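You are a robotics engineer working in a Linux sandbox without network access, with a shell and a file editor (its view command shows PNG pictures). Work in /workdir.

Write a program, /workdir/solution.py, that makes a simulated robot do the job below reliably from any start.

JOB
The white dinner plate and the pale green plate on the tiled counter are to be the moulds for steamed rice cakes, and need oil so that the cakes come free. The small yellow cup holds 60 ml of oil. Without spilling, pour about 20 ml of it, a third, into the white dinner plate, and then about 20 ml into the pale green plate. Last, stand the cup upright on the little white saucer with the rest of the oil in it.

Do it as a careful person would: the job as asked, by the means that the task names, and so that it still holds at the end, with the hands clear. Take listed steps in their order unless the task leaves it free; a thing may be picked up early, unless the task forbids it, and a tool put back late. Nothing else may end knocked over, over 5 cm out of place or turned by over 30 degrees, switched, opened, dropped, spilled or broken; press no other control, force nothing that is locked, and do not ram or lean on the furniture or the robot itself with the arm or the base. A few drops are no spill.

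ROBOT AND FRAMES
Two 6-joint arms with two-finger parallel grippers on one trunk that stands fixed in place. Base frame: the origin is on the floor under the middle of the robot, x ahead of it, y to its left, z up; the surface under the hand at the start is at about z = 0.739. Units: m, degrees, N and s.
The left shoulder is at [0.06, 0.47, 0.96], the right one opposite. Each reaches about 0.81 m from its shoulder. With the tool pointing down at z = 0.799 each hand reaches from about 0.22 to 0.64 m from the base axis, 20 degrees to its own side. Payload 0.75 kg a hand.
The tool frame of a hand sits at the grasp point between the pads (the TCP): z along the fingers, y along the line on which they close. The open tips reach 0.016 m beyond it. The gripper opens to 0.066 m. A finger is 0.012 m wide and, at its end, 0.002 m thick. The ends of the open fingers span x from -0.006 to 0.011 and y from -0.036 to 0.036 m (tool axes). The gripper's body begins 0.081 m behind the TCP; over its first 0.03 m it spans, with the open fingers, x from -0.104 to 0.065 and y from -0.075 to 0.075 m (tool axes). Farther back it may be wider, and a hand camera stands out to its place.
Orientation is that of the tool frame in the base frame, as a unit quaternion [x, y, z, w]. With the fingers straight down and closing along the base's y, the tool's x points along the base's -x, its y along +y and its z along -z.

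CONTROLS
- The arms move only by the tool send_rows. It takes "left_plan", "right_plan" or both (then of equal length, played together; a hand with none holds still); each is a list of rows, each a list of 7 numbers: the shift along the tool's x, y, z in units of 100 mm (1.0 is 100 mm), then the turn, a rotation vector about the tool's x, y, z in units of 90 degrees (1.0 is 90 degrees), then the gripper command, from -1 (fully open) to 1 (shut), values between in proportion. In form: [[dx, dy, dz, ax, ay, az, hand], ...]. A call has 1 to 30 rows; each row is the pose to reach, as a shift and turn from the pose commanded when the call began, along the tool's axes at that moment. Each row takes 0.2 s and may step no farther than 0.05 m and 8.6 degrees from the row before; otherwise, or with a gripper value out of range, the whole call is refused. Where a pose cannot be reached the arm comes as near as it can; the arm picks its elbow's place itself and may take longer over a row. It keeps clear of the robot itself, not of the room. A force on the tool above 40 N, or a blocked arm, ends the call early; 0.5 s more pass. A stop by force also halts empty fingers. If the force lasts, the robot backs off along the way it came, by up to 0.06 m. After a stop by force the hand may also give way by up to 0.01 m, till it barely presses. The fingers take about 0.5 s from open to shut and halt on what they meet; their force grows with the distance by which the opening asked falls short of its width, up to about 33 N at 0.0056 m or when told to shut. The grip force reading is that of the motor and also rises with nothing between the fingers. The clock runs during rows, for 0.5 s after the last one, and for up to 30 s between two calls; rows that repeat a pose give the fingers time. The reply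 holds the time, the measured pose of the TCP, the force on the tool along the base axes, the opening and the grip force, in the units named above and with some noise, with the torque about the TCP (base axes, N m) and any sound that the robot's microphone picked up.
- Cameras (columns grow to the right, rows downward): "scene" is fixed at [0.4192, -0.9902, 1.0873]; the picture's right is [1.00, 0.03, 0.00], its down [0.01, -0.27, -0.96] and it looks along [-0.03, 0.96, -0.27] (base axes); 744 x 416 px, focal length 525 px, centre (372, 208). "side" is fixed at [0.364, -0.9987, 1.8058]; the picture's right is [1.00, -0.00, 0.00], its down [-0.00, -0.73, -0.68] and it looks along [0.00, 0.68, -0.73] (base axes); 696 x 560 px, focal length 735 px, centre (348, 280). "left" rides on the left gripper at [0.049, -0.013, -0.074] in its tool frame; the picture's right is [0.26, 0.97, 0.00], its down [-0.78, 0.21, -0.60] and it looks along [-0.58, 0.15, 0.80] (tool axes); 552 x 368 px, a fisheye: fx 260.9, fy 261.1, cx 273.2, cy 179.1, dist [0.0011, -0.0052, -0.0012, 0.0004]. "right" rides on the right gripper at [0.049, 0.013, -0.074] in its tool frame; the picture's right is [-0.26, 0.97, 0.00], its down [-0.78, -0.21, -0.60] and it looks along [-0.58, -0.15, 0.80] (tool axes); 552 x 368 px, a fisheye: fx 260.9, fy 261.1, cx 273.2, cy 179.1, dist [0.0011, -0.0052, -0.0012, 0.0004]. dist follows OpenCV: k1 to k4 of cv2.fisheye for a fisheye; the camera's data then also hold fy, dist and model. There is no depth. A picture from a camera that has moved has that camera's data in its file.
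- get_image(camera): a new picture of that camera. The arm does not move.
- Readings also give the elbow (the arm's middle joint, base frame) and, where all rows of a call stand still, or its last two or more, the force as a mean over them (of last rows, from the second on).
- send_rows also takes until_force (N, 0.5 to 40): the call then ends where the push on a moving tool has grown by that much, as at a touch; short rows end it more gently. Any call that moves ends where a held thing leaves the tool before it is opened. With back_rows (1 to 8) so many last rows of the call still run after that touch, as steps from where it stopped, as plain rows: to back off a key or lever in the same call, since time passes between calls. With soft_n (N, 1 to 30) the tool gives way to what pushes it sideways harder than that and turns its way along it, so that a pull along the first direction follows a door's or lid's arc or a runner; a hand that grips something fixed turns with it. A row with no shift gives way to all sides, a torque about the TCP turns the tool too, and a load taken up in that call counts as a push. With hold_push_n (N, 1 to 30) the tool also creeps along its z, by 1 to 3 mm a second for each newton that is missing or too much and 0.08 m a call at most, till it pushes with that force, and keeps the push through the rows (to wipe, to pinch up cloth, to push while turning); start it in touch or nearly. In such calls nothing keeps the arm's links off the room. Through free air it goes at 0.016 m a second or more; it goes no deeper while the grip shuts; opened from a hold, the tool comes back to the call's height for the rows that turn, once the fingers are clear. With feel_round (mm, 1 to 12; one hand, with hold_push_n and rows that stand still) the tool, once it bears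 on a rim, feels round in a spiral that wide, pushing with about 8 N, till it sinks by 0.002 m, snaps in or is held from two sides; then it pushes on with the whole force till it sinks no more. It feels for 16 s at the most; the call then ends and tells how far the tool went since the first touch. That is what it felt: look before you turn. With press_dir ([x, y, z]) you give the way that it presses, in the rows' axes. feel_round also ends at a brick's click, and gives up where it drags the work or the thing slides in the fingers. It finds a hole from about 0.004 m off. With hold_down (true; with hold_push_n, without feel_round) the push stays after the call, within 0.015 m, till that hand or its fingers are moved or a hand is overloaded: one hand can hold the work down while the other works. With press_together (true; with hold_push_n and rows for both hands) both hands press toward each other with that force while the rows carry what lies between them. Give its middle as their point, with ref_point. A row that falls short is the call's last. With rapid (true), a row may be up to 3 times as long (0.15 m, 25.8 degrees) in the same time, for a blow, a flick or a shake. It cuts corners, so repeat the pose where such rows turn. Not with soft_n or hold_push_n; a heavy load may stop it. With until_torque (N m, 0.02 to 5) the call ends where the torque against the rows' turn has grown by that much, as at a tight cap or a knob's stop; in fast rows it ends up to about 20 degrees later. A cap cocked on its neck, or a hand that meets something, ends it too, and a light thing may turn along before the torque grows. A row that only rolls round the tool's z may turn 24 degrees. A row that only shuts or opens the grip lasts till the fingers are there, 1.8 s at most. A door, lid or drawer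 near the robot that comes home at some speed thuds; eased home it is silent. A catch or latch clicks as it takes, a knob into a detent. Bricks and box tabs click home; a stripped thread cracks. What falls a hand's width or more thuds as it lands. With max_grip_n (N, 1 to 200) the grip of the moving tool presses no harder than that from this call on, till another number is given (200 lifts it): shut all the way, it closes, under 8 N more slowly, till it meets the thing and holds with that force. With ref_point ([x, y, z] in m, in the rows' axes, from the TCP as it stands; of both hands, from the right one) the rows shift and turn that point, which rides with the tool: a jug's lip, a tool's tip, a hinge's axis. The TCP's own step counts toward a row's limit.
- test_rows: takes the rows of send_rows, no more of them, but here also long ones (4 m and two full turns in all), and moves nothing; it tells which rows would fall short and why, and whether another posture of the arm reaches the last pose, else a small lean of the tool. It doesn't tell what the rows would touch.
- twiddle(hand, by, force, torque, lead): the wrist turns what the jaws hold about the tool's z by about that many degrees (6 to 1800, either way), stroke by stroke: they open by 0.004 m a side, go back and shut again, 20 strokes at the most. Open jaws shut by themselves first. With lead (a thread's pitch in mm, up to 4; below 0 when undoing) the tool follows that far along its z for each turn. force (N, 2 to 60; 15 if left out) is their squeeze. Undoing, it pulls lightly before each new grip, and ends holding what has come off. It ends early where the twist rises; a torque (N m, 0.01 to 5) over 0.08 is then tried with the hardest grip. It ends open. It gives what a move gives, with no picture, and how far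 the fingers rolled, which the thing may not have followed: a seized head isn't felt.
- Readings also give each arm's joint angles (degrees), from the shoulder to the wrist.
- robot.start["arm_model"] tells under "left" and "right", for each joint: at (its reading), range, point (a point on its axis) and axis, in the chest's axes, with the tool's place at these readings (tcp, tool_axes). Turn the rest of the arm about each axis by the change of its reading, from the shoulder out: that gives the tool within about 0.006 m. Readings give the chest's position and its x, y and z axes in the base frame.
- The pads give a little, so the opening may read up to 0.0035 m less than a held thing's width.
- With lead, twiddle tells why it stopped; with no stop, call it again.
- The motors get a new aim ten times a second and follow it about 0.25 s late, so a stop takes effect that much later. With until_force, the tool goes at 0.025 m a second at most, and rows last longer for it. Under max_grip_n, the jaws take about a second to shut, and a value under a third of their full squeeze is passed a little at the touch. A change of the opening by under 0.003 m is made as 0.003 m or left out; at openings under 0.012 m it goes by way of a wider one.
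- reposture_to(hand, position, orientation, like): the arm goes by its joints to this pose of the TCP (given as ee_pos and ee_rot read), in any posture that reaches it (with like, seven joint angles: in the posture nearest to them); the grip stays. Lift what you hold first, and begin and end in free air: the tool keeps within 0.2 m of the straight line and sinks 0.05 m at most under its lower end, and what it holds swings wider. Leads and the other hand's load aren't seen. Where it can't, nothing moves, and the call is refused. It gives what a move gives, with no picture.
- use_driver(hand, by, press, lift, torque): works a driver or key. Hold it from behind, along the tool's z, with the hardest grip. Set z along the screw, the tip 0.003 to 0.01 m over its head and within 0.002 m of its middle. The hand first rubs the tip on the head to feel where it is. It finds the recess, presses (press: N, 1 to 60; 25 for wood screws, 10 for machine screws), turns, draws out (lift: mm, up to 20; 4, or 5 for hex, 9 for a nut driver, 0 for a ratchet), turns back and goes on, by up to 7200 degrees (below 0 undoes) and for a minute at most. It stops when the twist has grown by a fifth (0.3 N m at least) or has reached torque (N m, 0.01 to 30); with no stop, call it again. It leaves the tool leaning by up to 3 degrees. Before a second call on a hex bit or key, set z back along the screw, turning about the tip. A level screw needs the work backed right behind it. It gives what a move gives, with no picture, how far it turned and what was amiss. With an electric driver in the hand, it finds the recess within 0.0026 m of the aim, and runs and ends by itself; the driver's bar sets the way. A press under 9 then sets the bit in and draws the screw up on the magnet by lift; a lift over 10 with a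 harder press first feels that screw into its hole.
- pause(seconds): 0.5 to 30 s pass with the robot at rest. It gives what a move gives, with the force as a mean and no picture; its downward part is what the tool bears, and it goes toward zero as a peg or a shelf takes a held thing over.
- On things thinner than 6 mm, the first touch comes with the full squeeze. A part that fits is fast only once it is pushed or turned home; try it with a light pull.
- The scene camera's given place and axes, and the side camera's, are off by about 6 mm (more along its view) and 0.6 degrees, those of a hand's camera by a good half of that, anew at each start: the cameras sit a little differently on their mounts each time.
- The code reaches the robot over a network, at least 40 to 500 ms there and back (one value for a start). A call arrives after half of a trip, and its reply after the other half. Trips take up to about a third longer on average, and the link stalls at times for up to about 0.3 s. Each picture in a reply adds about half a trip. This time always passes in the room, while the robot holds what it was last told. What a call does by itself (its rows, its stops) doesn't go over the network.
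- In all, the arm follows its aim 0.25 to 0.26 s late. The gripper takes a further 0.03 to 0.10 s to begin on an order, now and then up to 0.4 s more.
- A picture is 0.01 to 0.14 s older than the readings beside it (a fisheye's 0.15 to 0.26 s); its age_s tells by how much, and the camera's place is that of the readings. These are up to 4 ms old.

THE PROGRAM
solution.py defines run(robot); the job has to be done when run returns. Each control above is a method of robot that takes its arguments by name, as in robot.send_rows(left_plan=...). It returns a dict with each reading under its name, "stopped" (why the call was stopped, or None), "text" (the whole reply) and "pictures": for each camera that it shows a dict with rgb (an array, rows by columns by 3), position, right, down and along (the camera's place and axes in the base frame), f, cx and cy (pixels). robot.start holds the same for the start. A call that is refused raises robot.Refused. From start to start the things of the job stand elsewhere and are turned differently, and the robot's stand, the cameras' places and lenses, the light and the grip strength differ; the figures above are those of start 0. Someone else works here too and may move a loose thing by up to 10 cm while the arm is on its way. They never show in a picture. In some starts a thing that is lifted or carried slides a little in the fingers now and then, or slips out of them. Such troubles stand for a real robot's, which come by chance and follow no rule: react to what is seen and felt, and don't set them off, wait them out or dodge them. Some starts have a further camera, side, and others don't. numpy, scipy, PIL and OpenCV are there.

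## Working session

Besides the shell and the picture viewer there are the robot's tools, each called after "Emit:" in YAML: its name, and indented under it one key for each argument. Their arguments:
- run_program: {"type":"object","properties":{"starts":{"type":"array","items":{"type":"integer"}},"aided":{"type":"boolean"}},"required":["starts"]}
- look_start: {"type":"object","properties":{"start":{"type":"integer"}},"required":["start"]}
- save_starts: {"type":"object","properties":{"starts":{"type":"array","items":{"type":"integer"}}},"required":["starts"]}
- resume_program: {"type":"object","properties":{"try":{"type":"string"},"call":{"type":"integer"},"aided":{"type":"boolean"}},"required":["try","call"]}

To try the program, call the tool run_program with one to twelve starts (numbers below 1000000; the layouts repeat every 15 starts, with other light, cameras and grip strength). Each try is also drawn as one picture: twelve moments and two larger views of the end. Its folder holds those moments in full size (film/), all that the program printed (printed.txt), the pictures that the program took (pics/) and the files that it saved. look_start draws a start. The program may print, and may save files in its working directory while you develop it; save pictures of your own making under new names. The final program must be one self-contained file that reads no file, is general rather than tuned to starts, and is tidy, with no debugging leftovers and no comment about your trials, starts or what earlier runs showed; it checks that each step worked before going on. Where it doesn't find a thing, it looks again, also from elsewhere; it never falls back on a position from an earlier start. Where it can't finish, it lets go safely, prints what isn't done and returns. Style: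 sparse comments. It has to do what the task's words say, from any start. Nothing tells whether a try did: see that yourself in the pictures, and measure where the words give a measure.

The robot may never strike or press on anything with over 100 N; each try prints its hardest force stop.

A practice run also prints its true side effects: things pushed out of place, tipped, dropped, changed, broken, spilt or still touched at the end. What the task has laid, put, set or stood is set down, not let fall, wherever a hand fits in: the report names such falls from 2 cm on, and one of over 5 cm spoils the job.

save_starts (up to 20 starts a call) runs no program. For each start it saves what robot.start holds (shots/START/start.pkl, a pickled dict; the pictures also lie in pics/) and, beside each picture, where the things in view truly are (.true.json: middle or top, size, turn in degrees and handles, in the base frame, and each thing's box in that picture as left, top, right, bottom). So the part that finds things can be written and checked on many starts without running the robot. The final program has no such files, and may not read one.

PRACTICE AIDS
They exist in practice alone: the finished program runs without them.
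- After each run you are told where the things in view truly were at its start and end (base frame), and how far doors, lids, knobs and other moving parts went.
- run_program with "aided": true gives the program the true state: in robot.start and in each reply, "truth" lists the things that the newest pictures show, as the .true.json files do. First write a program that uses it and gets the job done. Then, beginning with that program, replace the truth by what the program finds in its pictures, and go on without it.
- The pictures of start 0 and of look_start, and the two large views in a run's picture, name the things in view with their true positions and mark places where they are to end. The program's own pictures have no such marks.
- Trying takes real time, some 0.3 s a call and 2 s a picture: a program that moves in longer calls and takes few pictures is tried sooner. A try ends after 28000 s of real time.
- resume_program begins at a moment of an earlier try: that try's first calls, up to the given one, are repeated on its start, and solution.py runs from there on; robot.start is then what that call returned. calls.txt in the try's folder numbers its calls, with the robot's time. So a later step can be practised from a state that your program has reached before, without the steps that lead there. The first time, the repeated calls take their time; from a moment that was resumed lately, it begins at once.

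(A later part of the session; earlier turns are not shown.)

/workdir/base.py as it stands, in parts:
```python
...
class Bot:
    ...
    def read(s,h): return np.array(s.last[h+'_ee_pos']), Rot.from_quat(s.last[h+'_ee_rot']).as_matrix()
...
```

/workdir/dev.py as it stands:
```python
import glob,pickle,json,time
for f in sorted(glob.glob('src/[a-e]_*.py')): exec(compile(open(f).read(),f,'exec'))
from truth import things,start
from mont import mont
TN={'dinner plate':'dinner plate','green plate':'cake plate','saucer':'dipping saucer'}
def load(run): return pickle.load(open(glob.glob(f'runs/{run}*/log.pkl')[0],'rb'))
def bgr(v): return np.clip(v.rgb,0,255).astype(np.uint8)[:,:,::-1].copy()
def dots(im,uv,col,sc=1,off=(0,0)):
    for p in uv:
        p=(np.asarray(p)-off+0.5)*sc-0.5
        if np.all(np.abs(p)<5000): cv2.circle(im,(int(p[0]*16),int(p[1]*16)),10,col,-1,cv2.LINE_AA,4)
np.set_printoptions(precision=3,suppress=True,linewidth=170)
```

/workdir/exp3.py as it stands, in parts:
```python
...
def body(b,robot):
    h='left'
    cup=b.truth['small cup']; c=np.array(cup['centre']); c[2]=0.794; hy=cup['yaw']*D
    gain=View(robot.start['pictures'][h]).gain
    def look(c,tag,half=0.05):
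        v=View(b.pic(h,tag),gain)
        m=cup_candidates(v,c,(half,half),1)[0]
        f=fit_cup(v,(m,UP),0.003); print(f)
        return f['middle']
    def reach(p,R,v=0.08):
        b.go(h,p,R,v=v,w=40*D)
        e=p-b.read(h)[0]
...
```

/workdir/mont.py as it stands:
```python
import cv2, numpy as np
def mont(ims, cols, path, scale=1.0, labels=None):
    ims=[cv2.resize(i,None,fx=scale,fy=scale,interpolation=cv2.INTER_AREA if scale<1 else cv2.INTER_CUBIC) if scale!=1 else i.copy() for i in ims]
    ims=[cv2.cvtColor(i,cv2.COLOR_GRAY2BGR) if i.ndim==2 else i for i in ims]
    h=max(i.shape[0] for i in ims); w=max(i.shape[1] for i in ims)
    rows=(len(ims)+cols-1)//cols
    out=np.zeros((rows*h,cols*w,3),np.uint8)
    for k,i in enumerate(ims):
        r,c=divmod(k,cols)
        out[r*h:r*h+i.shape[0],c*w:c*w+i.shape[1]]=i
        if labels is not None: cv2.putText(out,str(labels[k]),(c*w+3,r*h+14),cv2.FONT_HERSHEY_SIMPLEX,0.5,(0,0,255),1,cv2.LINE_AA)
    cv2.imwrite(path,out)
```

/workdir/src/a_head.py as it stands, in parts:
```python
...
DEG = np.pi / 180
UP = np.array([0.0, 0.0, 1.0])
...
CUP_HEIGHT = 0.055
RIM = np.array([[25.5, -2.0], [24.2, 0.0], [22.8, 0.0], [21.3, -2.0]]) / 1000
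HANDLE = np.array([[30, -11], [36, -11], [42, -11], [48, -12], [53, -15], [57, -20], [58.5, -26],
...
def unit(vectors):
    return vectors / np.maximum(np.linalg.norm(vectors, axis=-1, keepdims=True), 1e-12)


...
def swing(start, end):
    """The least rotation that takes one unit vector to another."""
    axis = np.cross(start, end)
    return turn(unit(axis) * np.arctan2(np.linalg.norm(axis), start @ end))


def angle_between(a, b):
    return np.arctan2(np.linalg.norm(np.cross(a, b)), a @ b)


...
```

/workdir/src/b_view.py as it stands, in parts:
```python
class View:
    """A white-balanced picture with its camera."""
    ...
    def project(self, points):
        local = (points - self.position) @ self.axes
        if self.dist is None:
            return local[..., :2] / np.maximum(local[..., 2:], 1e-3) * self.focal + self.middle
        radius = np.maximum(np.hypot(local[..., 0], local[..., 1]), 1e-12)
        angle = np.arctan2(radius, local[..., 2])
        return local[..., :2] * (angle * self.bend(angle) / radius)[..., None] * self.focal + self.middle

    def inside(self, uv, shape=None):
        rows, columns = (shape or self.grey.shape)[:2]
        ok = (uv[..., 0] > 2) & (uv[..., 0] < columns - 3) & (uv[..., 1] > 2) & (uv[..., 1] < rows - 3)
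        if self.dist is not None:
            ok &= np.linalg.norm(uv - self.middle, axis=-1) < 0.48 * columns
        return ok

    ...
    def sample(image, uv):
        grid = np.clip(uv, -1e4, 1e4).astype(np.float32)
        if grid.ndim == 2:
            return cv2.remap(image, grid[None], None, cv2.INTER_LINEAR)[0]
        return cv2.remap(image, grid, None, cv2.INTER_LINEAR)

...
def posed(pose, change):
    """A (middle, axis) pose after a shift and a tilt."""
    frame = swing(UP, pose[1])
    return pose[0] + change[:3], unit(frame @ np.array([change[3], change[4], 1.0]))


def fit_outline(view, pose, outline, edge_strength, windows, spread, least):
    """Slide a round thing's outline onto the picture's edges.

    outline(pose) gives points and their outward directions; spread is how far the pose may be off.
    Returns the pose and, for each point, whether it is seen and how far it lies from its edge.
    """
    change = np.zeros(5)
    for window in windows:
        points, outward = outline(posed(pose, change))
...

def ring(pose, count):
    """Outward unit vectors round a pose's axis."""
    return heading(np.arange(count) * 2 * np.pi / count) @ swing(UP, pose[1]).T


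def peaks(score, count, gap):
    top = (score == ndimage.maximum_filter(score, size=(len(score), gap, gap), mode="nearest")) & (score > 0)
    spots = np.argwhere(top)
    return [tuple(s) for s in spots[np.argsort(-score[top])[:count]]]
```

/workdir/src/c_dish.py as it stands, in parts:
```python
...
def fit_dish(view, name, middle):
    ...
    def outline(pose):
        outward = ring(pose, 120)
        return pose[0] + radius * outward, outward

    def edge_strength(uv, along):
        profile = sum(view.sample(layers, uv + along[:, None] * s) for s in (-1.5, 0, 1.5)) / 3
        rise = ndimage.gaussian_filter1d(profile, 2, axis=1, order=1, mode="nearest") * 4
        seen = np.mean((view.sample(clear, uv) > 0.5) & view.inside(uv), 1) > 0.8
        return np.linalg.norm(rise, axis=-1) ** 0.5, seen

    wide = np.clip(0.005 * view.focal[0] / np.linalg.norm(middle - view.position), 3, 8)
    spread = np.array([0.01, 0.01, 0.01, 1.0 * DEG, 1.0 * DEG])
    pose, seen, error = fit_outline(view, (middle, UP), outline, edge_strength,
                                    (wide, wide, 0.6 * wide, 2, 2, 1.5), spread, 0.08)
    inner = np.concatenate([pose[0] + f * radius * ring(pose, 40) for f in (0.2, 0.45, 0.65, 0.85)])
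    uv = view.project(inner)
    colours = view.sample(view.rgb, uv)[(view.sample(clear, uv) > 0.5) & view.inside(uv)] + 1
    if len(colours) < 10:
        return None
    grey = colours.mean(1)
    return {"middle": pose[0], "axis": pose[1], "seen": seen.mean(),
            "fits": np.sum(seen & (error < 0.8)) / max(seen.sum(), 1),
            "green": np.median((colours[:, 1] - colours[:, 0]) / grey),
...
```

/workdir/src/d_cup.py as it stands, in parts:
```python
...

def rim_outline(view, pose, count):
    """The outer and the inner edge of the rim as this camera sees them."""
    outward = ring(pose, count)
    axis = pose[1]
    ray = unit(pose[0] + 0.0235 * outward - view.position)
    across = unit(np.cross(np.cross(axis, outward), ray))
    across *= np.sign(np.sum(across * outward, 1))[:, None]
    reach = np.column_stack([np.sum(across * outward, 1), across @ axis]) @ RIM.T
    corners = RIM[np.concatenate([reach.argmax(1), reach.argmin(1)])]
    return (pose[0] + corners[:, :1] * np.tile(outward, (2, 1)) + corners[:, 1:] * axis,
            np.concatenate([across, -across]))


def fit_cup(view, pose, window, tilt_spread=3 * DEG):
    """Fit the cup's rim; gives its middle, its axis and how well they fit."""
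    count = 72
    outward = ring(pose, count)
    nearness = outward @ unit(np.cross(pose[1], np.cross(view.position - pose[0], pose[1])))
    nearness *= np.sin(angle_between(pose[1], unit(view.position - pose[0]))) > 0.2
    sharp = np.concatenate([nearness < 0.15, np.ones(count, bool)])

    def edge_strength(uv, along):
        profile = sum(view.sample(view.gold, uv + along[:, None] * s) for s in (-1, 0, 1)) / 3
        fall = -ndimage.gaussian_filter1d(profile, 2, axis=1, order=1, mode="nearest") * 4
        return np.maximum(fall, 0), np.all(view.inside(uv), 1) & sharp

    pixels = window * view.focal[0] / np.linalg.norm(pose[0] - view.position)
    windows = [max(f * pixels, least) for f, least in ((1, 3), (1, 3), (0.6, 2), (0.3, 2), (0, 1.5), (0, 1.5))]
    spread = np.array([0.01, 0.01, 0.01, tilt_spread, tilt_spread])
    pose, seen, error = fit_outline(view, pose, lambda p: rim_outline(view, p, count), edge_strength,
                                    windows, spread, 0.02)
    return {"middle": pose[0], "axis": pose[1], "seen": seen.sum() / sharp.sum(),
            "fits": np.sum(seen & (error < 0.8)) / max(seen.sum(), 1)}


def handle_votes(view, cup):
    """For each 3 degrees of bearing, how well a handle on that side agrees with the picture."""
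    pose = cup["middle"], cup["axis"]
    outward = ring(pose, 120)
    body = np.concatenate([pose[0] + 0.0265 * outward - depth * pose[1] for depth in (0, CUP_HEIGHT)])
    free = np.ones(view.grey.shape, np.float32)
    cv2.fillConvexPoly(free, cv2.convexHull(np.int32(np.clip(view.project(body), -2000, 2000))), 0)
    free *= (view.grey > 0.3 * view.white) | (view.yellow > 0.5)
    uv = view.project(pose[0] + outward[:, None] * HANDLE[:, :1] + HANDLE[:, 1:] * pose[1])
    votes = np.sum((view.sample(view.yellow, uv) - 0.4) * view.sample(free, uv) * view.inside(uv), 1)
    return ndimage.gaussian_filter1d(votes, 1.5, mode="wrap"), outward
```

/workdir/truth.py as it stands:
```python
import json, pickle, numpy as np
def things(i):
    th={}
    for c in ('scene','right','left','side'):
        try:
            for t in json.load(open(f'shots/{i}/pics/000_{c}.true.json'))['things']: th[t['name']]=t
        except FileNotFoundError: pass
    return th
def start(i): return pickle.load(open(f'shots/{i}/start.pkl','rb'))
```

View /workdir/v/m.png

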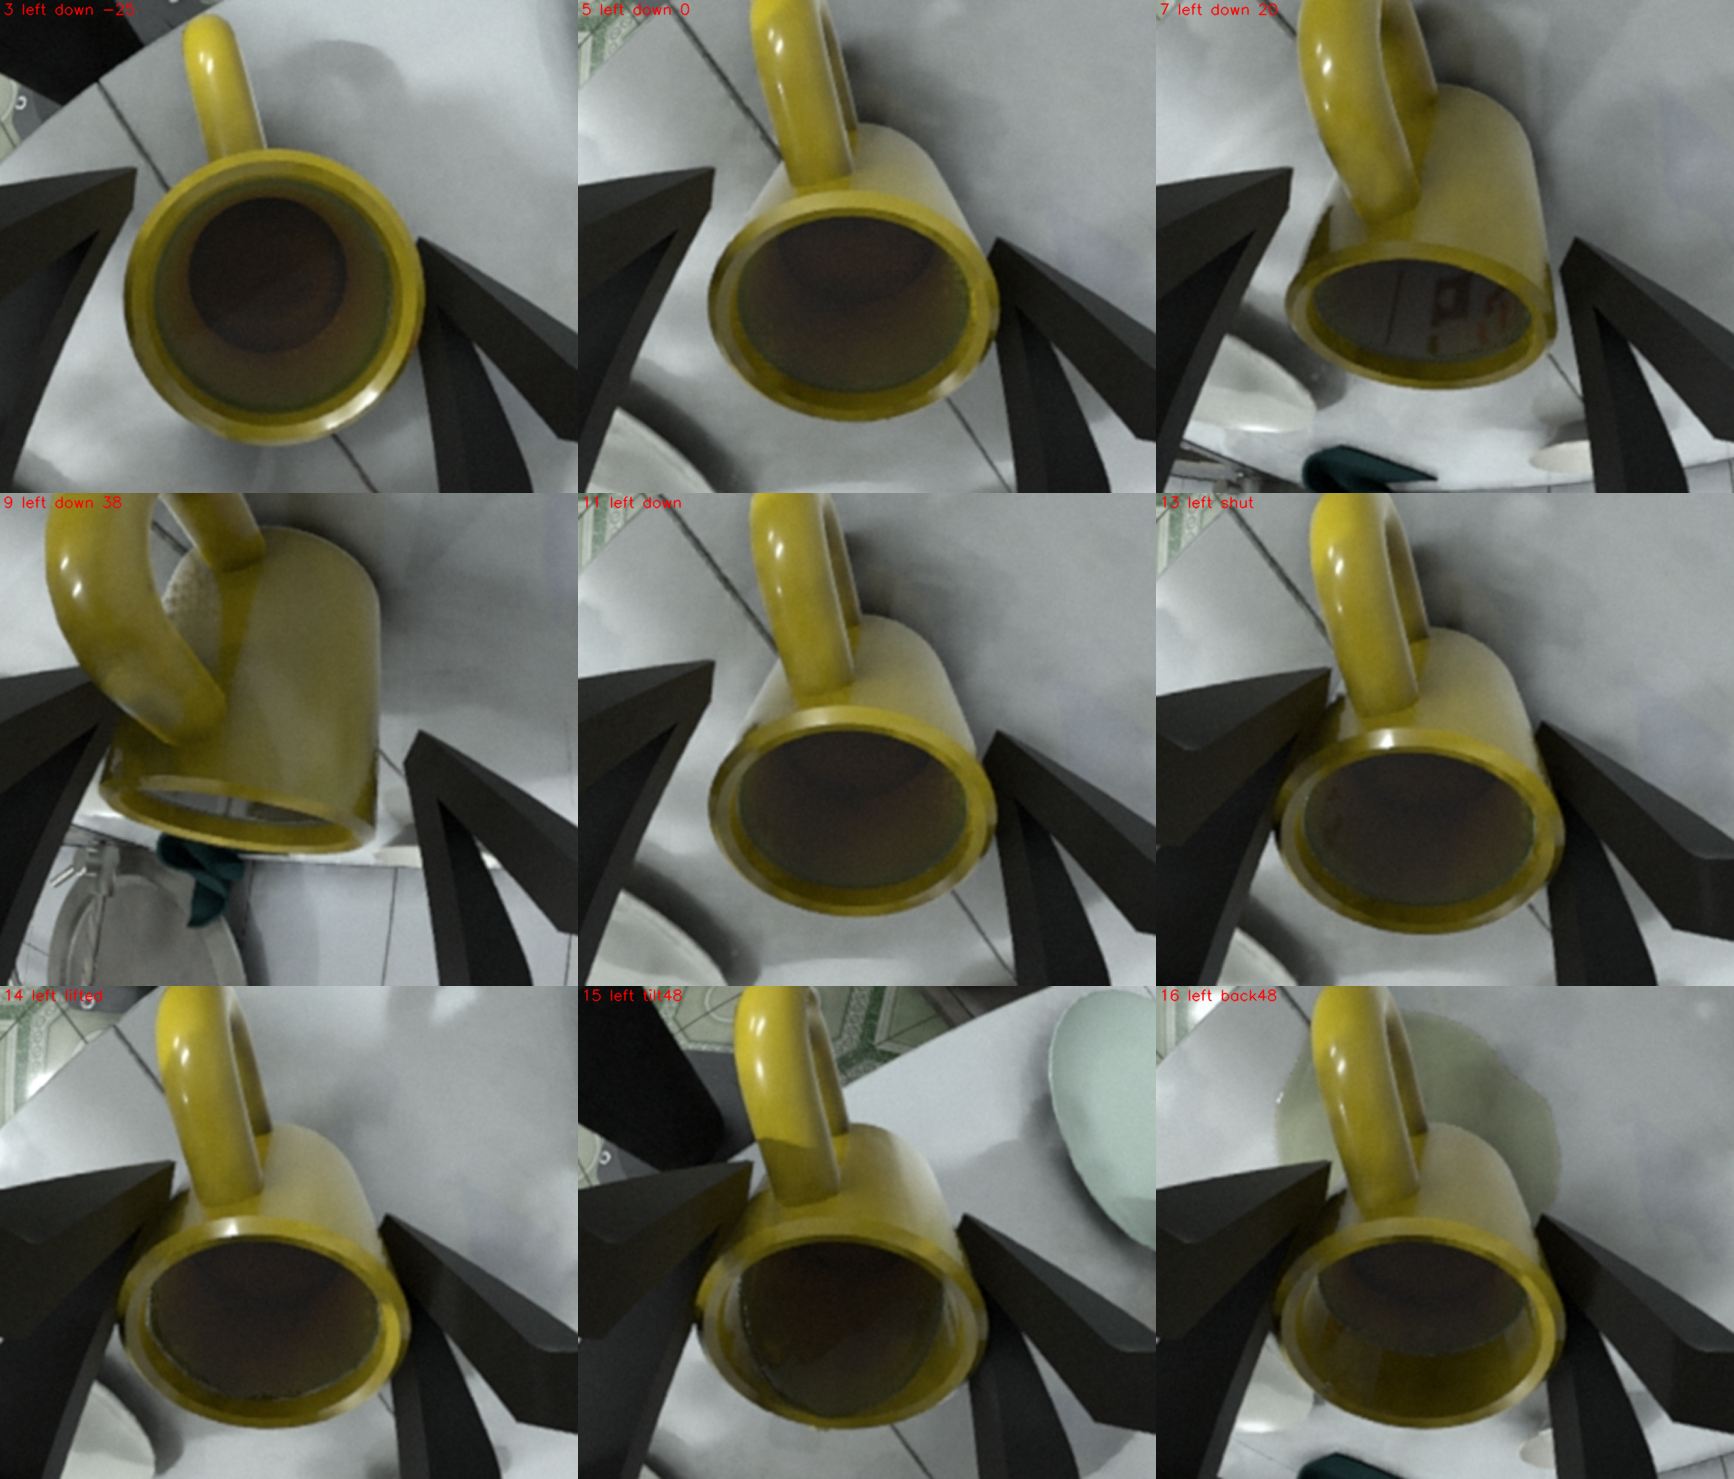

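```bash
cd /workdir; cat > t5.py <<'E'
from dev import *
from scipy.optimize import minimize, least_squares
# joint calibration of rim profile on close-ups
sets=[('006',2,'left',(3,5,7,11,13,14,16)),('004',0,'right',(0,1,3,4,20))]
V=[]
for run,st,h,idx in sets:
    log=load(run); g=View(start(st)['pictures'][h]).gain
    for i in idx:
        v=View(log[i]['pic'],g); l=log[i]['last']; p=np.array(l[h+'_ee_pos']); R=Rotation.from_quat(l[h+'_ee_rot']).as_matrix()
        ln=float(log[i]['tag'].split()[1]) if log[i]['tag'].startswith('down ') else (4 if run=='006' else 12)
        ax=R@np.array([-np.sin(ln*DEG),0,-np.cos(ln*DEG)])
        m=p+ax*(0.016 if log[i]['tag']!='above40' else -0.022)
        V.append([v,(m,ax),f'{run}/{i}'])
def parts(v,pose,prof,n=72):
    global RIM
    import dev
    dev.RIM=prof
    P,N=rim_outline(v,pose,n)
    out=ring(pose,n); near=out@unit(np.cross(pose[1],np.cross(v.position-pose[0],pose[1])))
    return P,N,near
def edge_img(v):
    l=np.log(v.rgb+0.1*v.white)
    return np.dstack([l.mean(-1),1.5*((l[...,0]+l[...,1])/2-l[...,2])]).astype(np.float32)
def score(v,pose,prof,sig,full):
    P,N,near=parts(v,pose,prof)
    L=v.E[sig]
    d=np.linalg.norm(P-v.position,axis=1)[:,None]/261*max(0.5,sig*0.7)
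    g=v.sample(L,v.project(P+N*d))-v.sample(L,v.project(P-N*d))
    s=np.sqrt(np.maximum(-g[:,1],0)**2+g[:,0]**2+1e-4)**0.7
    w=np.concatenate([(near<0.1)*1.0+(near>=0.1)*full*0.7,(near>0.2)*1.0+(near<=0.2)*full])
    return (s*w).sum()
prof=np.array([[25.5,-1.6],[23.4,0],[23.3,0],[21.2,-1.6]])/1000
for e in V:
    v=e[0]; v.E={s:cv2.GaussianBlur(edge_img(v),(0,0),s) for s in (4,2,1,0.3)}
    best=None
    rng=np.random.default_rng(0)
    for k in range(10):
        c=np.r_[rng.normal(0,3,3),0,0] if k else np.zeros(5)
        for sig in (4,2,1):
            r=minimize(lambda c:-score(v,posed(e[1],c*[1e-3,1e-3,1e-3,DEG,DEG]),prof,sig,0)+0.02*(c[3]**2+c[4]**2),c,method='Nelder-Mead',options=dict(initial_simplex=c+np.vstack([np.zeros(5),np.eye(5)*sig*0.5]),xatol=0.03,fatol=0.01)); c=r.x
        if best is None or r.fun<best[0]: best=(r.fun,c)
    e[1]=posed(e[1],best[1]*[1e-3,1e-3,1e-3,DEG,DEG])
def mk(x): return np.array([[25.5,-x[0]],[x[1],0],[x[2],0],[x[3],-x[4]]])/1000
x=np.array([1.6,23.6,23.1,21.2,1.6])
for it in range(5):
    x=minimize(lambda x:-sum(score(e[0],e[1],mk(x),0.3,1) for e in V),x,method='Nelder-Mead',options=dict(initial_simplex=x+np.vstack([np.zeros(5),np.eye(5)*0.3]),xatol=0.02,fatol=0.01)).x
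    for e in V:
        c=minimize(lambda c:-score(e[0],posed(e[1],c*[1e-3,1e-3,1e-3,DEG,DEG]),mk(x),0.3,1),np.zeros(5),method='Nelder-Mead',options=dict(initial_simplex=np.vstack([np.zeros(5),np.eye(5)*0.3]),xatol=0.02,fatol=0.01)).x
        e[1]=posed(e[1],c*[1e-3,1e-3,1e-3,DEG,DEG])
    print(x)
ims=[]
for v,pose,tag in V:
    print(tag,pose[0],pose[1][:2]/DEG)
    ctr=v.project(pose[0]); r=int(0.031*261/np.linalg.norm(pose[0]-v.position)); x0,y0=int(ctr[0])-r,int(ctr[1])-r
    im=cv2.resize(cv2.copyMakeBorder(bgr(v),99,99,99,99,0)[y0+99:y0+99+2*r,x0+99:x0+99+2*r],(560,560),interpolation=cv2.INTER_CUBIC)
    im=cv2.convertScaleAbs(im,alpha=1.5)
    dots(im,v.project(parts(v,pose,mk(x),48)[0]),(0,0,255),280/r,(x0,y0)); ims.append(im)
pickle.dump([(t,p) for _,p,t in V],open('poses.pkl','wb'))
mont([ims[k] for k in (0,1,2,4,6,11)],3,'v/m.png')
E
time python3 t5.py
```

```text
[ 1.533 23.423 23.278 21.405  1.208]
[ 1.533 23.423 23.297 21.405  1.208]
[ 1.533 23.423 23.316 21.405  1.208]
[ 1.533 23.423 23.325 21.405  1.208]
[ 1.533 23.423 23.325 21.405  1.208]
006/3 [0.367 0.072 0.796] [-0.414 -3.309]
006/5 [0.366 0.072 0.794] [-1.243 -0.874]
006/7 [0.364 0.07  0.793] [0.141 0.477]
006/11 [0.366 0.073 0.795] [-0.739  0.02 ]
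006/13 [0.365 0.072 0.796] [-0.313 -1.076]
006/14 [0.361 0.079 0.831] [ 0.279 -2.511]
006/16 [0.363 0.078 0.831] [-7.143  5.477]
004/0 [ 0.342 -0.164  0.794] [0.549 1.225]
004/1 [ 0.342 -0.163  0.794] [3.189 0.214]
004/3 [ 0.341 -0.163  0.796] [-0.087  1.545]
004/4 [ 0.335 -0.171  0.838] [1.233 3.225]
004/20 [ 0.397 -0.332  0.83 ] [0.696 2.849]
real	0m24.187s
user	0m23.964s
sys	0m0.296s
```

View /workdir/v/m.png

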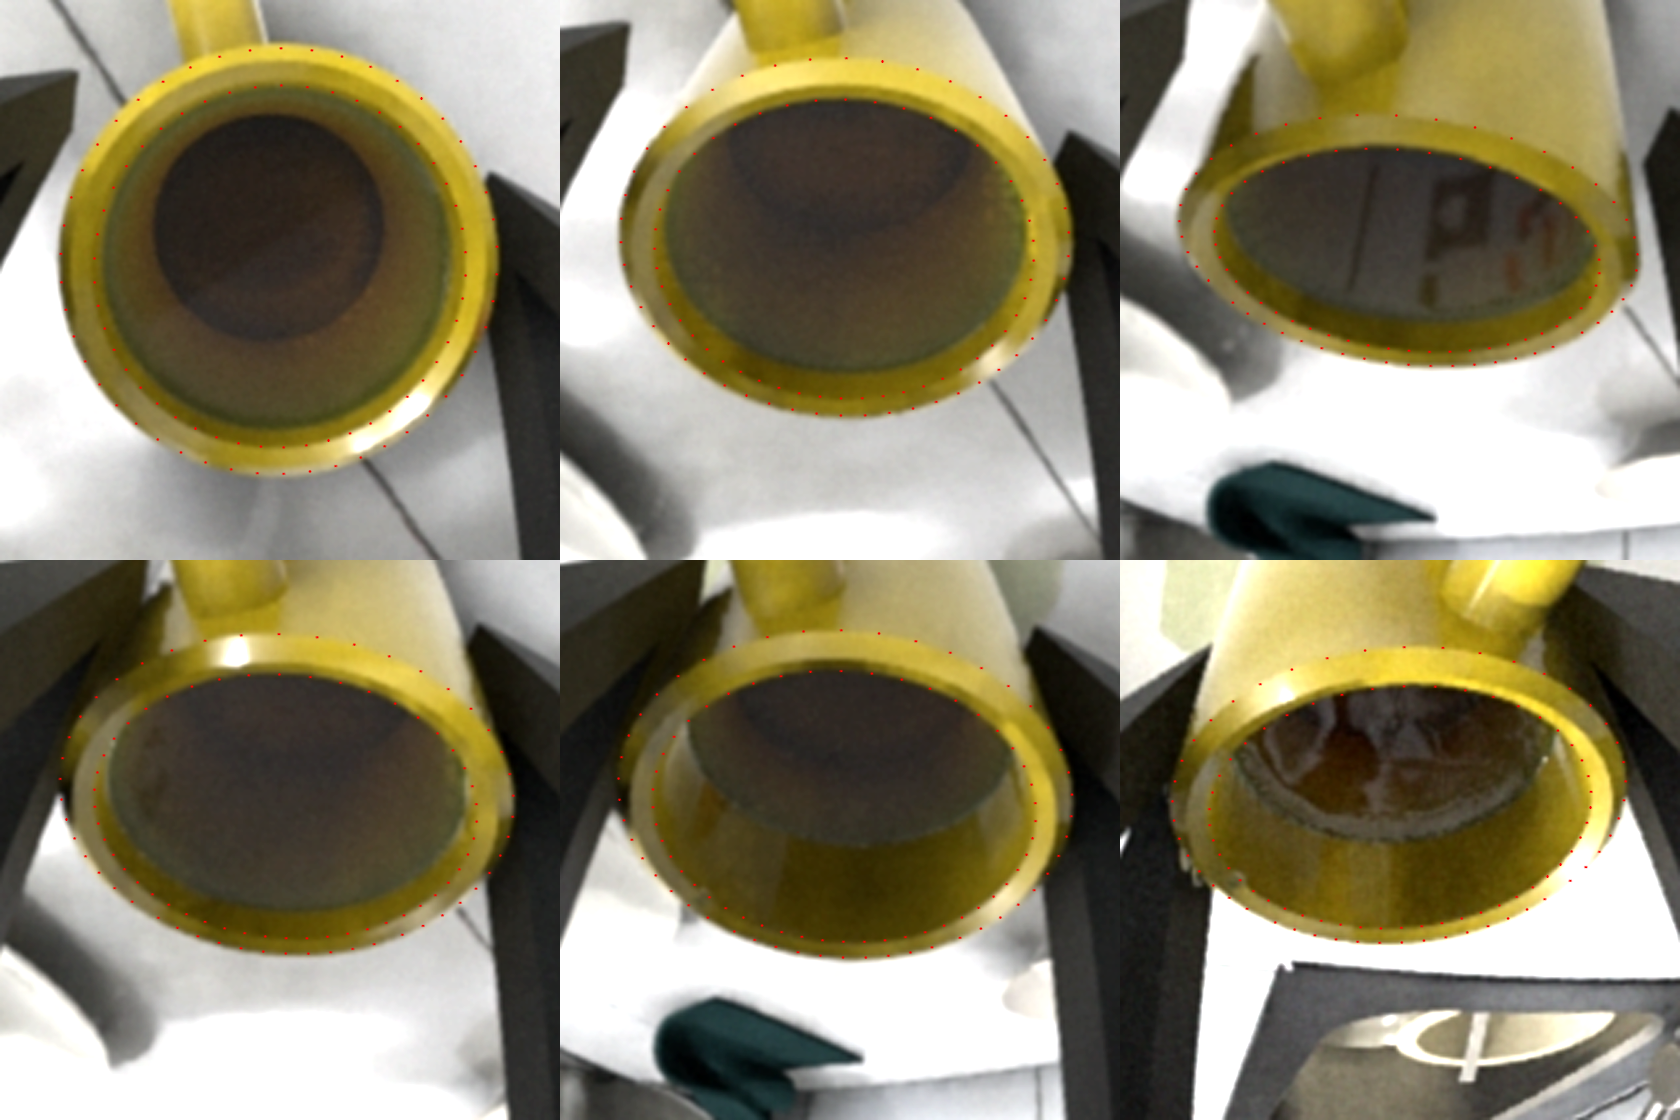

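```bash
cd /workdir; python3 - <<'E'
import re
s=open('src/a_head.py').read()
s=s.replace("RIM = np.array([[25.5, -2.0], [24.2, 0.0], [22.8, 0.0], [21.3, -2.0]]) / 1000","RIM = np.array([[25.5, -1.5], [23.4, 0.0], [21.4, -1.25]]) / 1000\nTAPER = 0.03")
open('src/a_head.py','w').write(s)
s=open('src/d_cup.py').read()
a=s.index('def fit_cup'); b=s.index('def handle_votes')
s=s[:a]+'''def cup_layers(view):
    """Brightness and yellowness, both free of the exposure."""
    if not hasattr(view, "glaze"):
        red, green, blue = np.moveaxis(np.log(view.rgb + 0.1 * view.white), -1, 0)
        view.glaze = np.dstack([(red + green + blue) / 3, 1.5 * ((red + green) / 2 - blue)])
    return view.glaze


def strong_edges(view, pose, count):
    """Which points of the rim's outline stand against something that is not yellow."""
    facing = ring(pose, count) @ unit(view.position - pose[0])
    return np.concatenate([facing < 0.1, facing > 0.1])


def fit_cup(view, pose):
    """Fit the cup's rim from a near guess; gives its middle, its axis and how well they fit."""
    count = 72
    strong = strong_edges(view, pose, count)
    layers = cup_layers(view)
    pixels = 0.001 * view.focal[0] / np.linalg.norm(pose[0] - view.position)
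    creases = np.arange(2 * count) >= count

    def edge_strength(uv, along):
        profile = sum(view.sample(layers, uv + along[:, None] * s) for s in (-1, 0, 1)) / 3
        fall = -ndimage.gaussian_filter1d(profile, 2, axis=1, order=1, mode="nearest") * 4
        light = np.where(creases[:, None], np.maximum(fall[..., 0], 0), fall[..., 0] * (fall[..., 1] > 0))
        return np.hypot(light, np.maximum(fall[..., 1], 0)) ** 0.7, np.all(view.inside(uv), 1) & used

    spread = np.array([0.01, 0.01, 0.01, 3 * DEG, 3 * DEG])
    for used, windows in ((strong, (2 + 2 * pixels, 2 + pixels, 2 + 0.5 * pixels, 2)),
                          (strong | creases, (1.5, 1.25))):
        fitted, seen, error = fit_outline(view, pose, lambda p: rim_outline(view, p, count), edge_strength,
                                          windows, spread, 0.07)
        pose = (fitted[0], fitted[1] if pixels > 1.5 else pose[1])
    seen &= strong
    return {"middle": fitted[0], "axis": fitted[1], "seen": seen.sum() / strong.sum(),
            "fits": np.sum(seen & (error < 0.5 + 0.15 * pixels)) / max(seen.sum(), 1)}


def track_cup(view, pose, reach):
    """Find the cup within reach of a guess."""
    distance = np.linalg.norm(pose[0] - view.position)
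    step = max(reach / 8, 0.0012)
    blur = max(0.55 * step * view.focal[0] / distance, 1.0)
    layers = cv2.GaussianBlur(cup_layers(view), (0, 0), blur)
    strong = strong_edges(view, pose, 48)
    points, outward = (part[strong] for part in rim_outline(view, pose, 48))
    span = np.arange(-reach, reach + 1e-6, step)
    shifts = np.stack(np.meshgrid(span[::2], span, span, indexing="ij"), -1)
    shifts = shifts[..., ::-1] @ swing(UP, unit(pose[0] - view.position)).T
    moved = points + shifts.reshape(-1, 1, 3)
    gap = outward * blur * distance / view.focal[0]
    inner, outer = view.project(moved - gap), view.project(moved + gap)
    fall = view.sample(layers, inner)[..., 1] - view.sample(layers, outer)[..., 1]
    votes = np.tanh(fall / 0.4) * view.inside(outer)
    half = np.arange(96)[strong] < 48
    score = np.sqrt(np.maximum(votes[:, half].sum(1), 0) * (np.maximum(votes[:, ~half].sum(1), 0) + 1))
    found = [fit_cup(view, (pose[0] + shifts[spot], pose[1])) for spot in peaks(score.reshape(shifts.shape[:3]), 3, 5)]
    return max(found, key=lambda cup: cup["fits"] * cup["seen"], default=None)


def wall_map(view, cup):
    """The far inner wall unrolled: bearings, depths, yellowness and which of it is in sight."""
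    middle, axis = cup["middle"], cup["axis"]
    eye = view.position - middle
    far = -unit(eye - (eye @ axis) * axis)
    bearings = np.arange(-110, 110.1, 2) * DEG
    outward = np.cos(bearings)[:, None] * far + np.sin(bearings)[:, None] * np.cross(axis, far)
    depths = np.arange(0.0015, 0.048, 0.0002)
    wall = middle + outward[:, None] * (RIM[2, 0] - TAPER * depths)[:, None] - depths[:, None] * axis
    ray = view.position - wall
    passing = wall + ray * ((depths - 0.0008) / (ray @ axis))[..., None] - middle
    visible = np.linalg.norm(np.cross(passing, axis), axis=-1) < RIM[2, 0] - np.minimum(0.0008, 0.1 * depths)
    visible &= -np.sum(unit(ray) * outward[:, None], -1) > 0.3
    return outward, depths, view.sample(cup_layers(view), view.project(wall)), visible


'''+s[b:]
open('src/d_cup.py','w').write(s)
E
cat > t6.py <<'E'
from dev import *
P=dict(pickle.load(open('poses.pkl','rb')))
rng=np.random.default_rng(0); ims=[];lab=[]
for tag,pose in P.items():
    run,i=tag.split('/'); log=load(run); e=log[int(i)]; v=View(e['pic'],View(start(2 if run=='006' else 0)['pictures'][e['cam']]).gain)
    t=time.time(); o=[]
    for k in range(6):
        c=track_cup(v,posed(pose,np.r_[rng.uniform(-.009,.009,3),rng.normal(0,2.5*DEG,2)]),0.012)
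        o.append(np.r_[(c['middle']-pose[0])*1e3,(c['axis']-pose[1])[:2]/DEG,c['fits']])
    o=np.array(o); print(tag,np.round(o.mean(0),2),np.round(o.std(0),2),round((time.time()-t)/6,2))
    out,dep,L,vis=wall_map(v,c)
    a=np.clip(L[...,1].T*110,0,255).astype(np.uint8); a[~vis.T]//=3
    b=np.clip((L[...,0].T-np.log(0.1*v.white))*150,0,255).astype(np.uint8); b[~vis.T]//=3
    ims.append(cv2.resize(np.hstack([a,b]),None,fx=2,fy=1.3)); lab.append(tag)
mont(ims,4,'v/m.png',1,lab)
E
python3 t6.py
```

```text
006/3 [ 0.06 -0.18 -0.85  1.15 -3.03  0.82] [0.14 0.22 0.74 3.1  5.51 0.09] 0.06
006/5 [-0.2   0.11  0.41  0.43 -0.2   0.8 ] [0.02 0.02 0.04 0.07 0.02 0.02] 0.06
006/7 [ 4.11 -1.98 -3.34 -2.17 -0.99  0.65] [2.   1.14 1.05 2.42 0.77 0.03] 0.06
006/11 [ 0.94 -0.27 -1.2  -1.31 -1.18  0.81] [1.61 0.35 2.06 1.9  0.79 0.1 ] 0.06
006/13 [ 0.49 -0.26 -0.69 -0.72 -0.05  0.81] [0.39 0.07 0.61 0.48 1.5  0.09] 0.06
006/14 [ 0.74 -0.21 -0.91 -0.78  0.36  0.89] [1.27 0.29 1.67 1.65 0.46 0.08] 0.06
006/16 [ 1.52 -0.67 -1.42 -1.89  0.32  0.86] [1.04 0.39 1.09 1.32 0.59 0.11] 0.06
004/0 [-0.06 -0.03 -0.11  1.05 -0.43  0.88] [0.02 0.15 0.75 1.86 0.43 0.07] 0.06
004/1 [ 0.33 -0.11 -0.21 -0.83 -0.42  0.69] [0.4  0.34 0.42 0.53 0.18 0.03] 0.06
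004/3 [ 0.3  -0.79 -1.37  2.32 -0.84  0.72] [0.04 0.3  0.58 1.   0.48 0.04] 0.06
004/4 [ 0.29 -0.26 -0.35  0.65  0.11  0.84] [0.05 0.22 0.5  0.83 0.63 0.1 ] 0.06
004/20 [ 0.88 -2.95 -3.35 -1.04 -0.02  0.68] [0.56 0.25 0.47 2.47 0.91 0.04] 0.06
```

View /workdir/v/m.png

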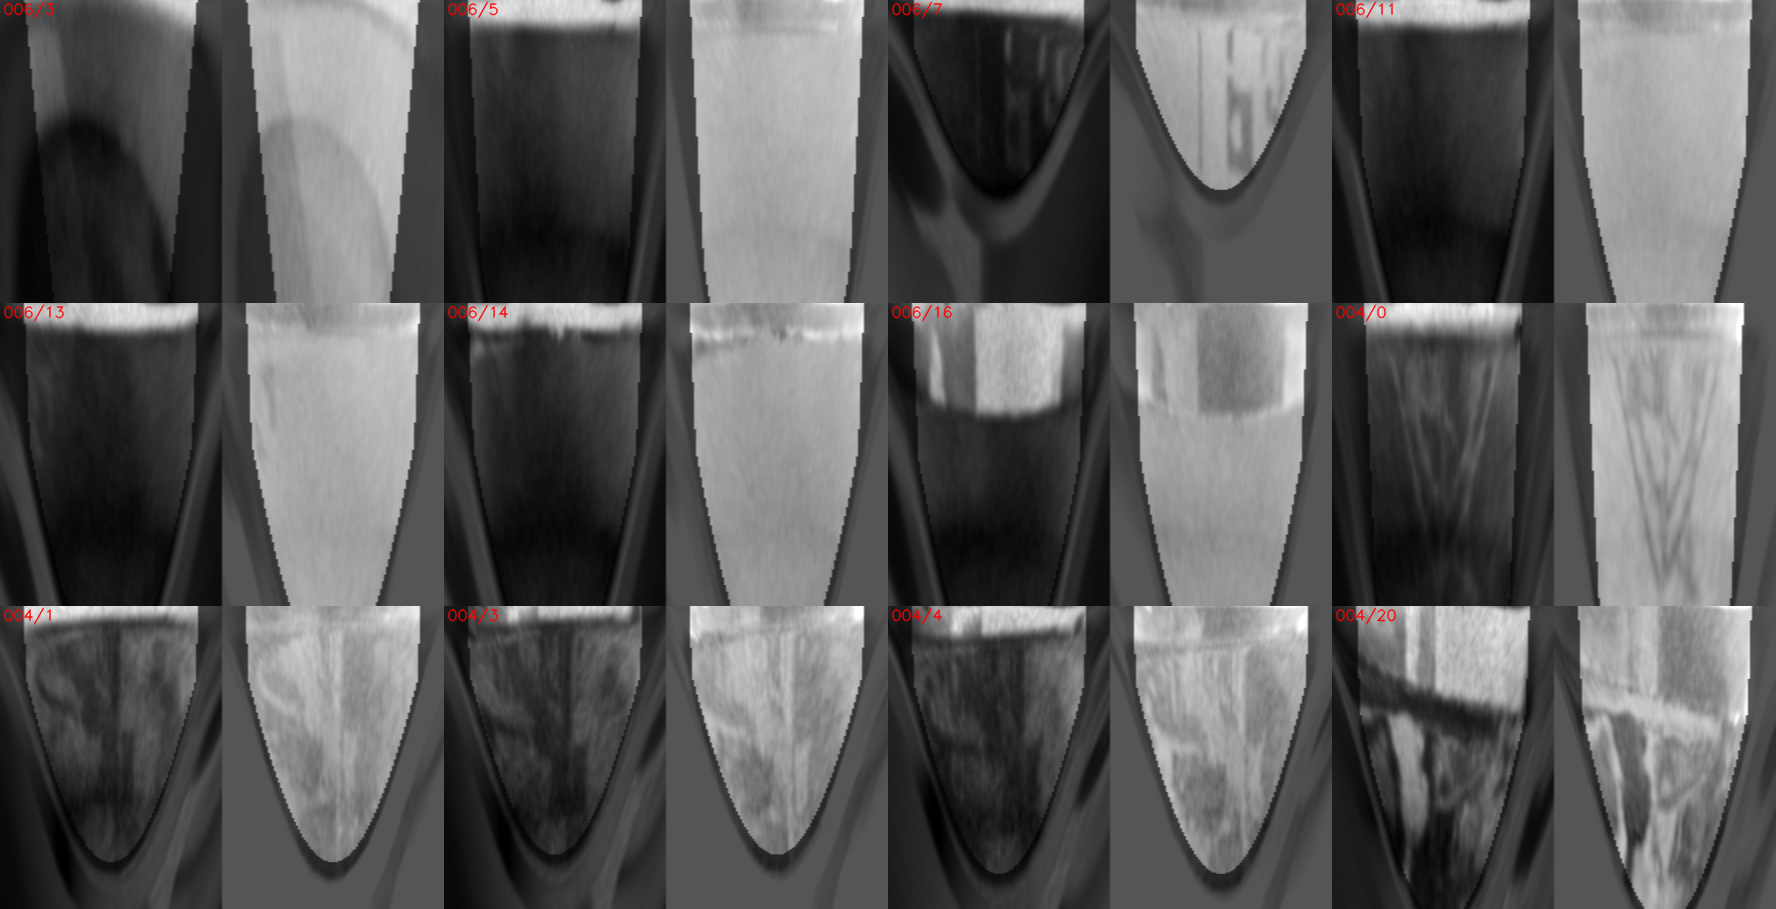

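```bash
cd /workdir; python3 - <<'E'
s=open('src/b_view.py').read()
a=s.index('def fit_outline'); b=s.index('def ring')
s=s[:a]+'''def fit_outline(view, pose, outline, edge_strength, windows, spread, least, change=np.zeros(5)):
    """Slide a round thing's outline onto the picture's edges.

    outline(pose) gives points and their outward directions; spread is how far the pose may be off.
    Returns the change of pose and, for each point, whether it is seen, its edge's distance and its strength.
    """
    for window in windows:
        points, outward = outline(posed(pose, change))
        uv = view.project(points)
        ray = unit(points - view.position)
        along = unit(view.project(points + 1e-4 * np.cross(ray, outward)) - uv)
        normal = np.column_stack([along[:, 1], -along[:, 0]])
        normal *= np.sign(np.sum(normal * (view.project(points + 1e-4 * outward) - uv), 1))[:, None]
        offsets = np.arange(-window - 1.5, window + 1.51, 0.25)
        strength, seen = edge_strength(uv[:, None] + normal[:, None] * offsets[None, :, None], along)
        peak = (strength >= np.roll(strength, 1, 1)) & (strength >= np.roll(strength, -1, 1))
        strength = strength * peak * (np.abs(offsets) <= window)
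        best = np.argmax(strength * np.exp(-0.5 * (offsets / (window + 0.5)) ** 2), 1)
        height = strength[np.arange(len(best)), best] * seen
        weight = 2 * np.clip(height / least - 0.5, 0, 1)
        edge = uv + normal * offsets[best][:, None]

        def misfit(trial):
            return np.sum((view.project(outline(posed(pose, trial))[0]) - edge) * normal, 1)

        error = -offsets[best]
        slope = np.column_stack([(misfit(change + nudge) - error) / 1e-5 for nudge in np.eye(5) * 1e-5])
        step = np.zeros(5)
        for _ in range(6):
            trust = weight / (1 + ((error + slope @ step) / max(0.5, 0.3 * window)) ** 2)
            step = -np.linalg.solve(slope.T @ (slope * trust[:, None]) + np.diag(spread ** -2.0),
                                    slope.T @ (trust * error) + change / spread ** 2)
        change = change + step
    return change, seen, np.where(weight > 0.8, np.abs(misfit(change)), np.inf), height


'''+s[b:]
open('src/b_view.py','w').write(s)
s=open('src/c_dish.py').read()
s=s.replace('''    pose, seen, error = fit_outline(view, (middle, UP), outline, edge_strength,
                                    (wide, wide, 0.6 * wide, 2, 2, 1.5), spread, 0.08)
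''','''    change, seen, error, _ = fit_outline(view, (middle, UP), outline, edge_strength,
                                         (wide, wide, 0.6 * wide, 2, 2, 1.5), spread, 0.08)
    pose = posed((middle, UP), change)
''')
open('src/c_dish.py','w').write(s)
s=open('src/d_cup.py').read()
a=s.index('def rim_outline'); b=s.index('def cup_layers')
s=s[:a]+'''def rim_outline(view, pose, count, corners=None):
    """The outer and the inner edge of the rim as this camera sees them, and the profile's corner on each."""
    outward = ring(pose, count)
    middle, axis = pose
    across = unit(np.cross(np.cross(axis, outward), middle + RIM[1, 0] * outward - view.position))
    across *= np.sign(np.sum(across * outward, 1))[:, None]
    if corners is None:
        reach = np.column_stack([np.sum(across * outward, 1), across @ axis]) @ RIM.T
        corners = RIM[np.concatenate([reach.argmax(1), reach.argmin(1)])]
    return (middle + corners[:, :1] * np.tile(outward, (2, 1)) + corners[:, 1:] * axis,
            np.concatenate([across, -across]))


'''.replace(", corners=None","").replace("    if corners is None:\n        reach","    reach").replace("\n        corners = RIM","\n    corners = RIM").replace(", and the profile's corner on each","")+s[b:]
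a=s.index('def fit_cup'); b=s.index('def track_cup')
s=s[:a]+'''def fit_cup(view, pose):
    """Fit the cup's rim from a near guess; gives its middle, its axis and how well they fit."""
    count = 72
    strong = strong_edges(view, pose, count)
    inner = np.arange(2 * count) >= count
    layers = cup_layers(view)
    pixels = 0.001 * view.focal[0] / np.linalg.norm(pose[0] - view.position)
    spread = np.array([0.01, 0.01, 0.01, 2 * DEG, 2 * DEG])

    def fit(change, used, windows):
        def edge_strength(uv, along):
            profile = sum(view.sample(layers, uv + along[:, None] * s) for s in (-1, 0, 1)) / 3
            light, yellow = np.moveaxis(-ndimage.gaussian_filter1d(profile, 2, 1, order=1, mode="nearest") * 4, -1, 0)
            light = np.where(inner[:, None], np.maximum(light, 0), light)
            yellow = np.maximum(yellow, 0) * np.where(strong, 1, 0.3)[:, None]
            return np.hypot(light, yellow) ** 0.7, np.all(view.inside(uv), 1) & used

        return fit_outline(view, pose, lambda p: rim_outline(view, p, count), edge_strength, windows, spread, 0.06, change)

    rough = fit(np.zeros(5), strong, (2 + 2 * pixels, 2 + pixels, 2))[0]
    ray = np.append(pose[0] + rough[:3] - view.position, (0, 0))
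    best = None
    for farther in (-0.06, -0.03, 0, 0.03) if pixels > 1.3 else (0,):
        start = (rough + farther * ray) * (1, 1, 1, farther == 0, farther == 0)
        change, seen, error, height = fit(start, True, (1.5 + 0.5 * pixels, 2, 1.5, 1.25))
        score = np.sum(np.sqrt(height) * np.exp(-(error / (0.5 + 0.1 * pixels)) ** 2))
        if best is None or score > best["score"]:
            middle, axis = posed(pose, change)
            seen &= strong
            best = {"middle": middle, "axis": axis, "score": score, "seen": seen.sum() / strong.sum(),
                    "fits": np.sum(seen & (error < 0.6 + 0.15 * pixels)) / max(seen.sum(), 1)}
    return best


'''+s[b:]
s=s.replace('''peaks(score.reshape(shifts.shape[:3]), 3, 5)]
    return max(found, key=lambda cup: cup["fits"] * cup["seen"], default=None)''','''peaks(score.reshape(shifts.shape[:3]), 2, 5)]
    return max(found, key=lambda cup: cup["score"], default=None)''')
a=s.index('def wall_map'); b=s.index('def handle_votes')
s=s[:a]+'''def oil_level(view, cup):
    """Fit a plane to the oil's edge on the far wall; gives its depth under the rim on the axis and its normal."""
    middle, axis = cup["middle"], cup["axis"]
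    eye = view.position - middle
    far = -unit(eye - (eye @ axis) * axis)
    side = np.cross(axis, far)
    angles = np.arange(-100, 100.1, 2) * DEG
    outward = np.cos(angles)[:, None] * far + np.sin(angles)[:, None] * side
    step = 0.0002
    depths = np.arange(0.0015, 0.046, step)
    radii = RIM[2, 0] - TAPER * depths
    wall = middle + outward[:, None] * radii[:, None] - depths[:, None] * axis
    ray = view.position - wall
    passing = wall + ray * ((depths - 0.0008) / (ray @ axis))[..., None] - middle
    visible = np.linalg.norm(np.cross(passing, axis), axis=-1) < RIM[2, 0] - np.minimum(0.001, 0.1 * depths)
    visible &= -np.sum(unit(ray) * outward[:, None], -1) > 0.2
    yellow = view.sample(cup_layers(view)[..., 1], view.project(wall))
    fall = np.maximum(-ndimage.gaussian_filter(yellow, (1, 2.5), order=(0, 1), mode="nearest"), 0) * visible
    above = np.cumsum(yellow, 1) / np.arange(1, len(depths) + 1)
    fall *= np.clip(2 * above / np.maximum(above[:, 2:3], 0.1) - 0.8, 0, 1)

    basis = np.column_stack([np.ones_like(angles), np.cos(angles), np.sin(angles)])
    slants = np.stack(np.meshgrid(*[np.arange(-0.006, 0.0061, 0.0005)] * 2), -1).reshape(-1, 2)
    rows = np.arange(len(depths))[:, None, None] + np.int32(np.round(slants @ basis[:, 1:].T / step))
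    votes = np.sum(np.pad(np.sqrt(fall), ((0, 0), (50, 50)))[np.arange(len(angles)), rows + 50], -1)
    row, slant = np.unravel_index(votes.argmax(), votes.shape)
    plane = np.array([depths[row], *slants[slant]])
    lean = np.array([0.0, far[2], side[2]]) * RIM[2, 0] * -1
    prior = np.diag([0.0, 1.0, 1.0]) * 0.15
    for window in (0.001, 0.0007, 0.0005):
        near = fall ** 2 * np.exp(-0.5 * ((depths - (basis @ plane)[:, None]) / window) ** 2)
        edge = near @ depths / np.maximum(near.sum(1), 1e-12)
        weight = np.clip(np.sqrt(near.max(1)) / 0.05, 0, 1) ** 2
        weight /= 1 + ((edge - basis @ plane) / 0.0005) ** 2
        if weight.sum() < 12:
            return None
        plane = np.linalg.solve(basis.T @ (basis * weight[:, None]) + prior, basis.T @ (weight * edge) - prior @ lean)
    radius = RIM[2, 0] - TAPER * plane[0]
    return {"depth": plane[0], "up": unit(axis + (plane[1] * far + plane[2] * side) / radius), "support": weight.sum(),
            "line": middle + outward * radius - (basis @ plane)[:, None] * axis}


'''+s[b:]
s=s.replace("lean = np.array([0.0, far[2], side[2]]) * RIM[2, 0] * -1","lean = np.array([0.0, far[2], side[2]]) * RIM[2, 0]").replace("basis.T @ (weight * edge) - prior @ lean","basis.T @ (weight * edge) + prior @ lean")
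open('src/d_cup.py','w').write(s)
E
cat > t6.py <<'E'
from dev import *
P=dict(pickle.load(open('poses.pkl','rb')))
rng=np.random.default_rng(0); ims=[];lab=[]
for tag,pose in P.items():
    run,i=tag.split('/'); log=load(run); e=log[int(i)]; v=View(e['pic'],View(start(2 if run=='006' else 0)['pictures'][e['cam']]).gain)
    t=time.time(); o=[]
    for k in range(6):
        c=track_cup(v,posed(pose,np.r_[rng.uniform(-.009,.009,3),rng.normal(0,2.5*DEG,2)]),0.012)
        L=oil_level(v,c)
        o.append(np.r_[(c['middle']-pose[0])*1e3,(c['axis']-pose[1])[:2]/DEG,c['fits'],(L['depth']*1e3,angle_between(L['up'],c['axis'])/DEG,L['support']) if L else (np.nan,)*3])
    o=np.array(o); print(tag,np.round(o.mean(0),1),np.round(o.std(0),1),round((time.time()-t)/6,2),e['truth']['small cup']['tilt'])
E
python3 t6.py
```

```text
006/3 [-0.   0.   0.2  0.6  0.5  0.8  5.   1.2 97.3] [0.3 0.1 0.1 1.5 0.7 0.1 0.1 0.4 0.6] 0.2 0
006/5 [-0.2  0.2  0.4  0.5 -0.1  0.8  4.8  1.3 93.7] [0.  0.  0.  0.1 0.1 0.  0.  0.1 0.1] 0.17 0
006/7 [ 0.9 -0.3 -0.8 -0.3 -0.5  0.8  4.4  2.5 91.6] [1.5 0.5 1.1 1.  1.1 0.1 0.7 1.9 1.6] 0.17 0
006/11 [ 0.4 -0.1 -0.5 -0.6 -1.   0.8  4.1  3.7 92.2] [0.7 0.1 1.  0.9 1.4 0.1 0.4 1.6 4.2] 0.17 0
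006/13 [ 0.1 -0.1 -0.1 -0.2  0.2  0.9  4.6  1.7 93.3] [0.  0.  0.  0.1 0.1 0.  0.  0.2 0.1] 0.17 0
006/14 [ 0.2  0.1 -0.2 -0.2  0.8  0.9  4.8  1.3 88.3] [0.2 0.3 0.4 0.6 1.1 0.1 0.2 0.9 0.1] 0.17 2
006/16 [-0.1 -0.   0.1  0.2  0.1  0.9 14.9  8.3 56.5] [0.  0.  0.  0.  0.  0.  0.  0.1 0.1] 0.17 9
004/0 [-0.   0.   0.1  0.1  0.   0.9  4.2  2.  82.7] [0.  0.  0.  0.1 0.2 0.  0.1 0.2 0.1] 0.17 0
004/1 [-0.1  0.4  0.3 -0.5 -0.6  0.7  3.9  2.8 92.5] [0.  0.1 0.1 0.2 0.2 0.  0.  0.1 0.3] 0.18 0
004/3 [-0.1 -0.2 -0.8  1.7 -1.   0.8  4.   2.2 75.6] [0.1 0.3 0.6 1.5 1.  0.1 0.5 0.5 0.5] 0.19 0
004/4 [-0.1  0.1 -0.   0.9 -0.2  0.8  4.6  3.3 79.9] [0.1 0.3 0.6 0.8 0.5 0.  0.4 0.3 0.3] 0.17 2
004/20 [-0.2 -0.1 -0.9  0.5 -0.5  0.7 13.4  3.  69.2] [0.2 0.8 0.8 1.3 1.8 0.1 0.7 1.3 1.1] 0.21 2
```

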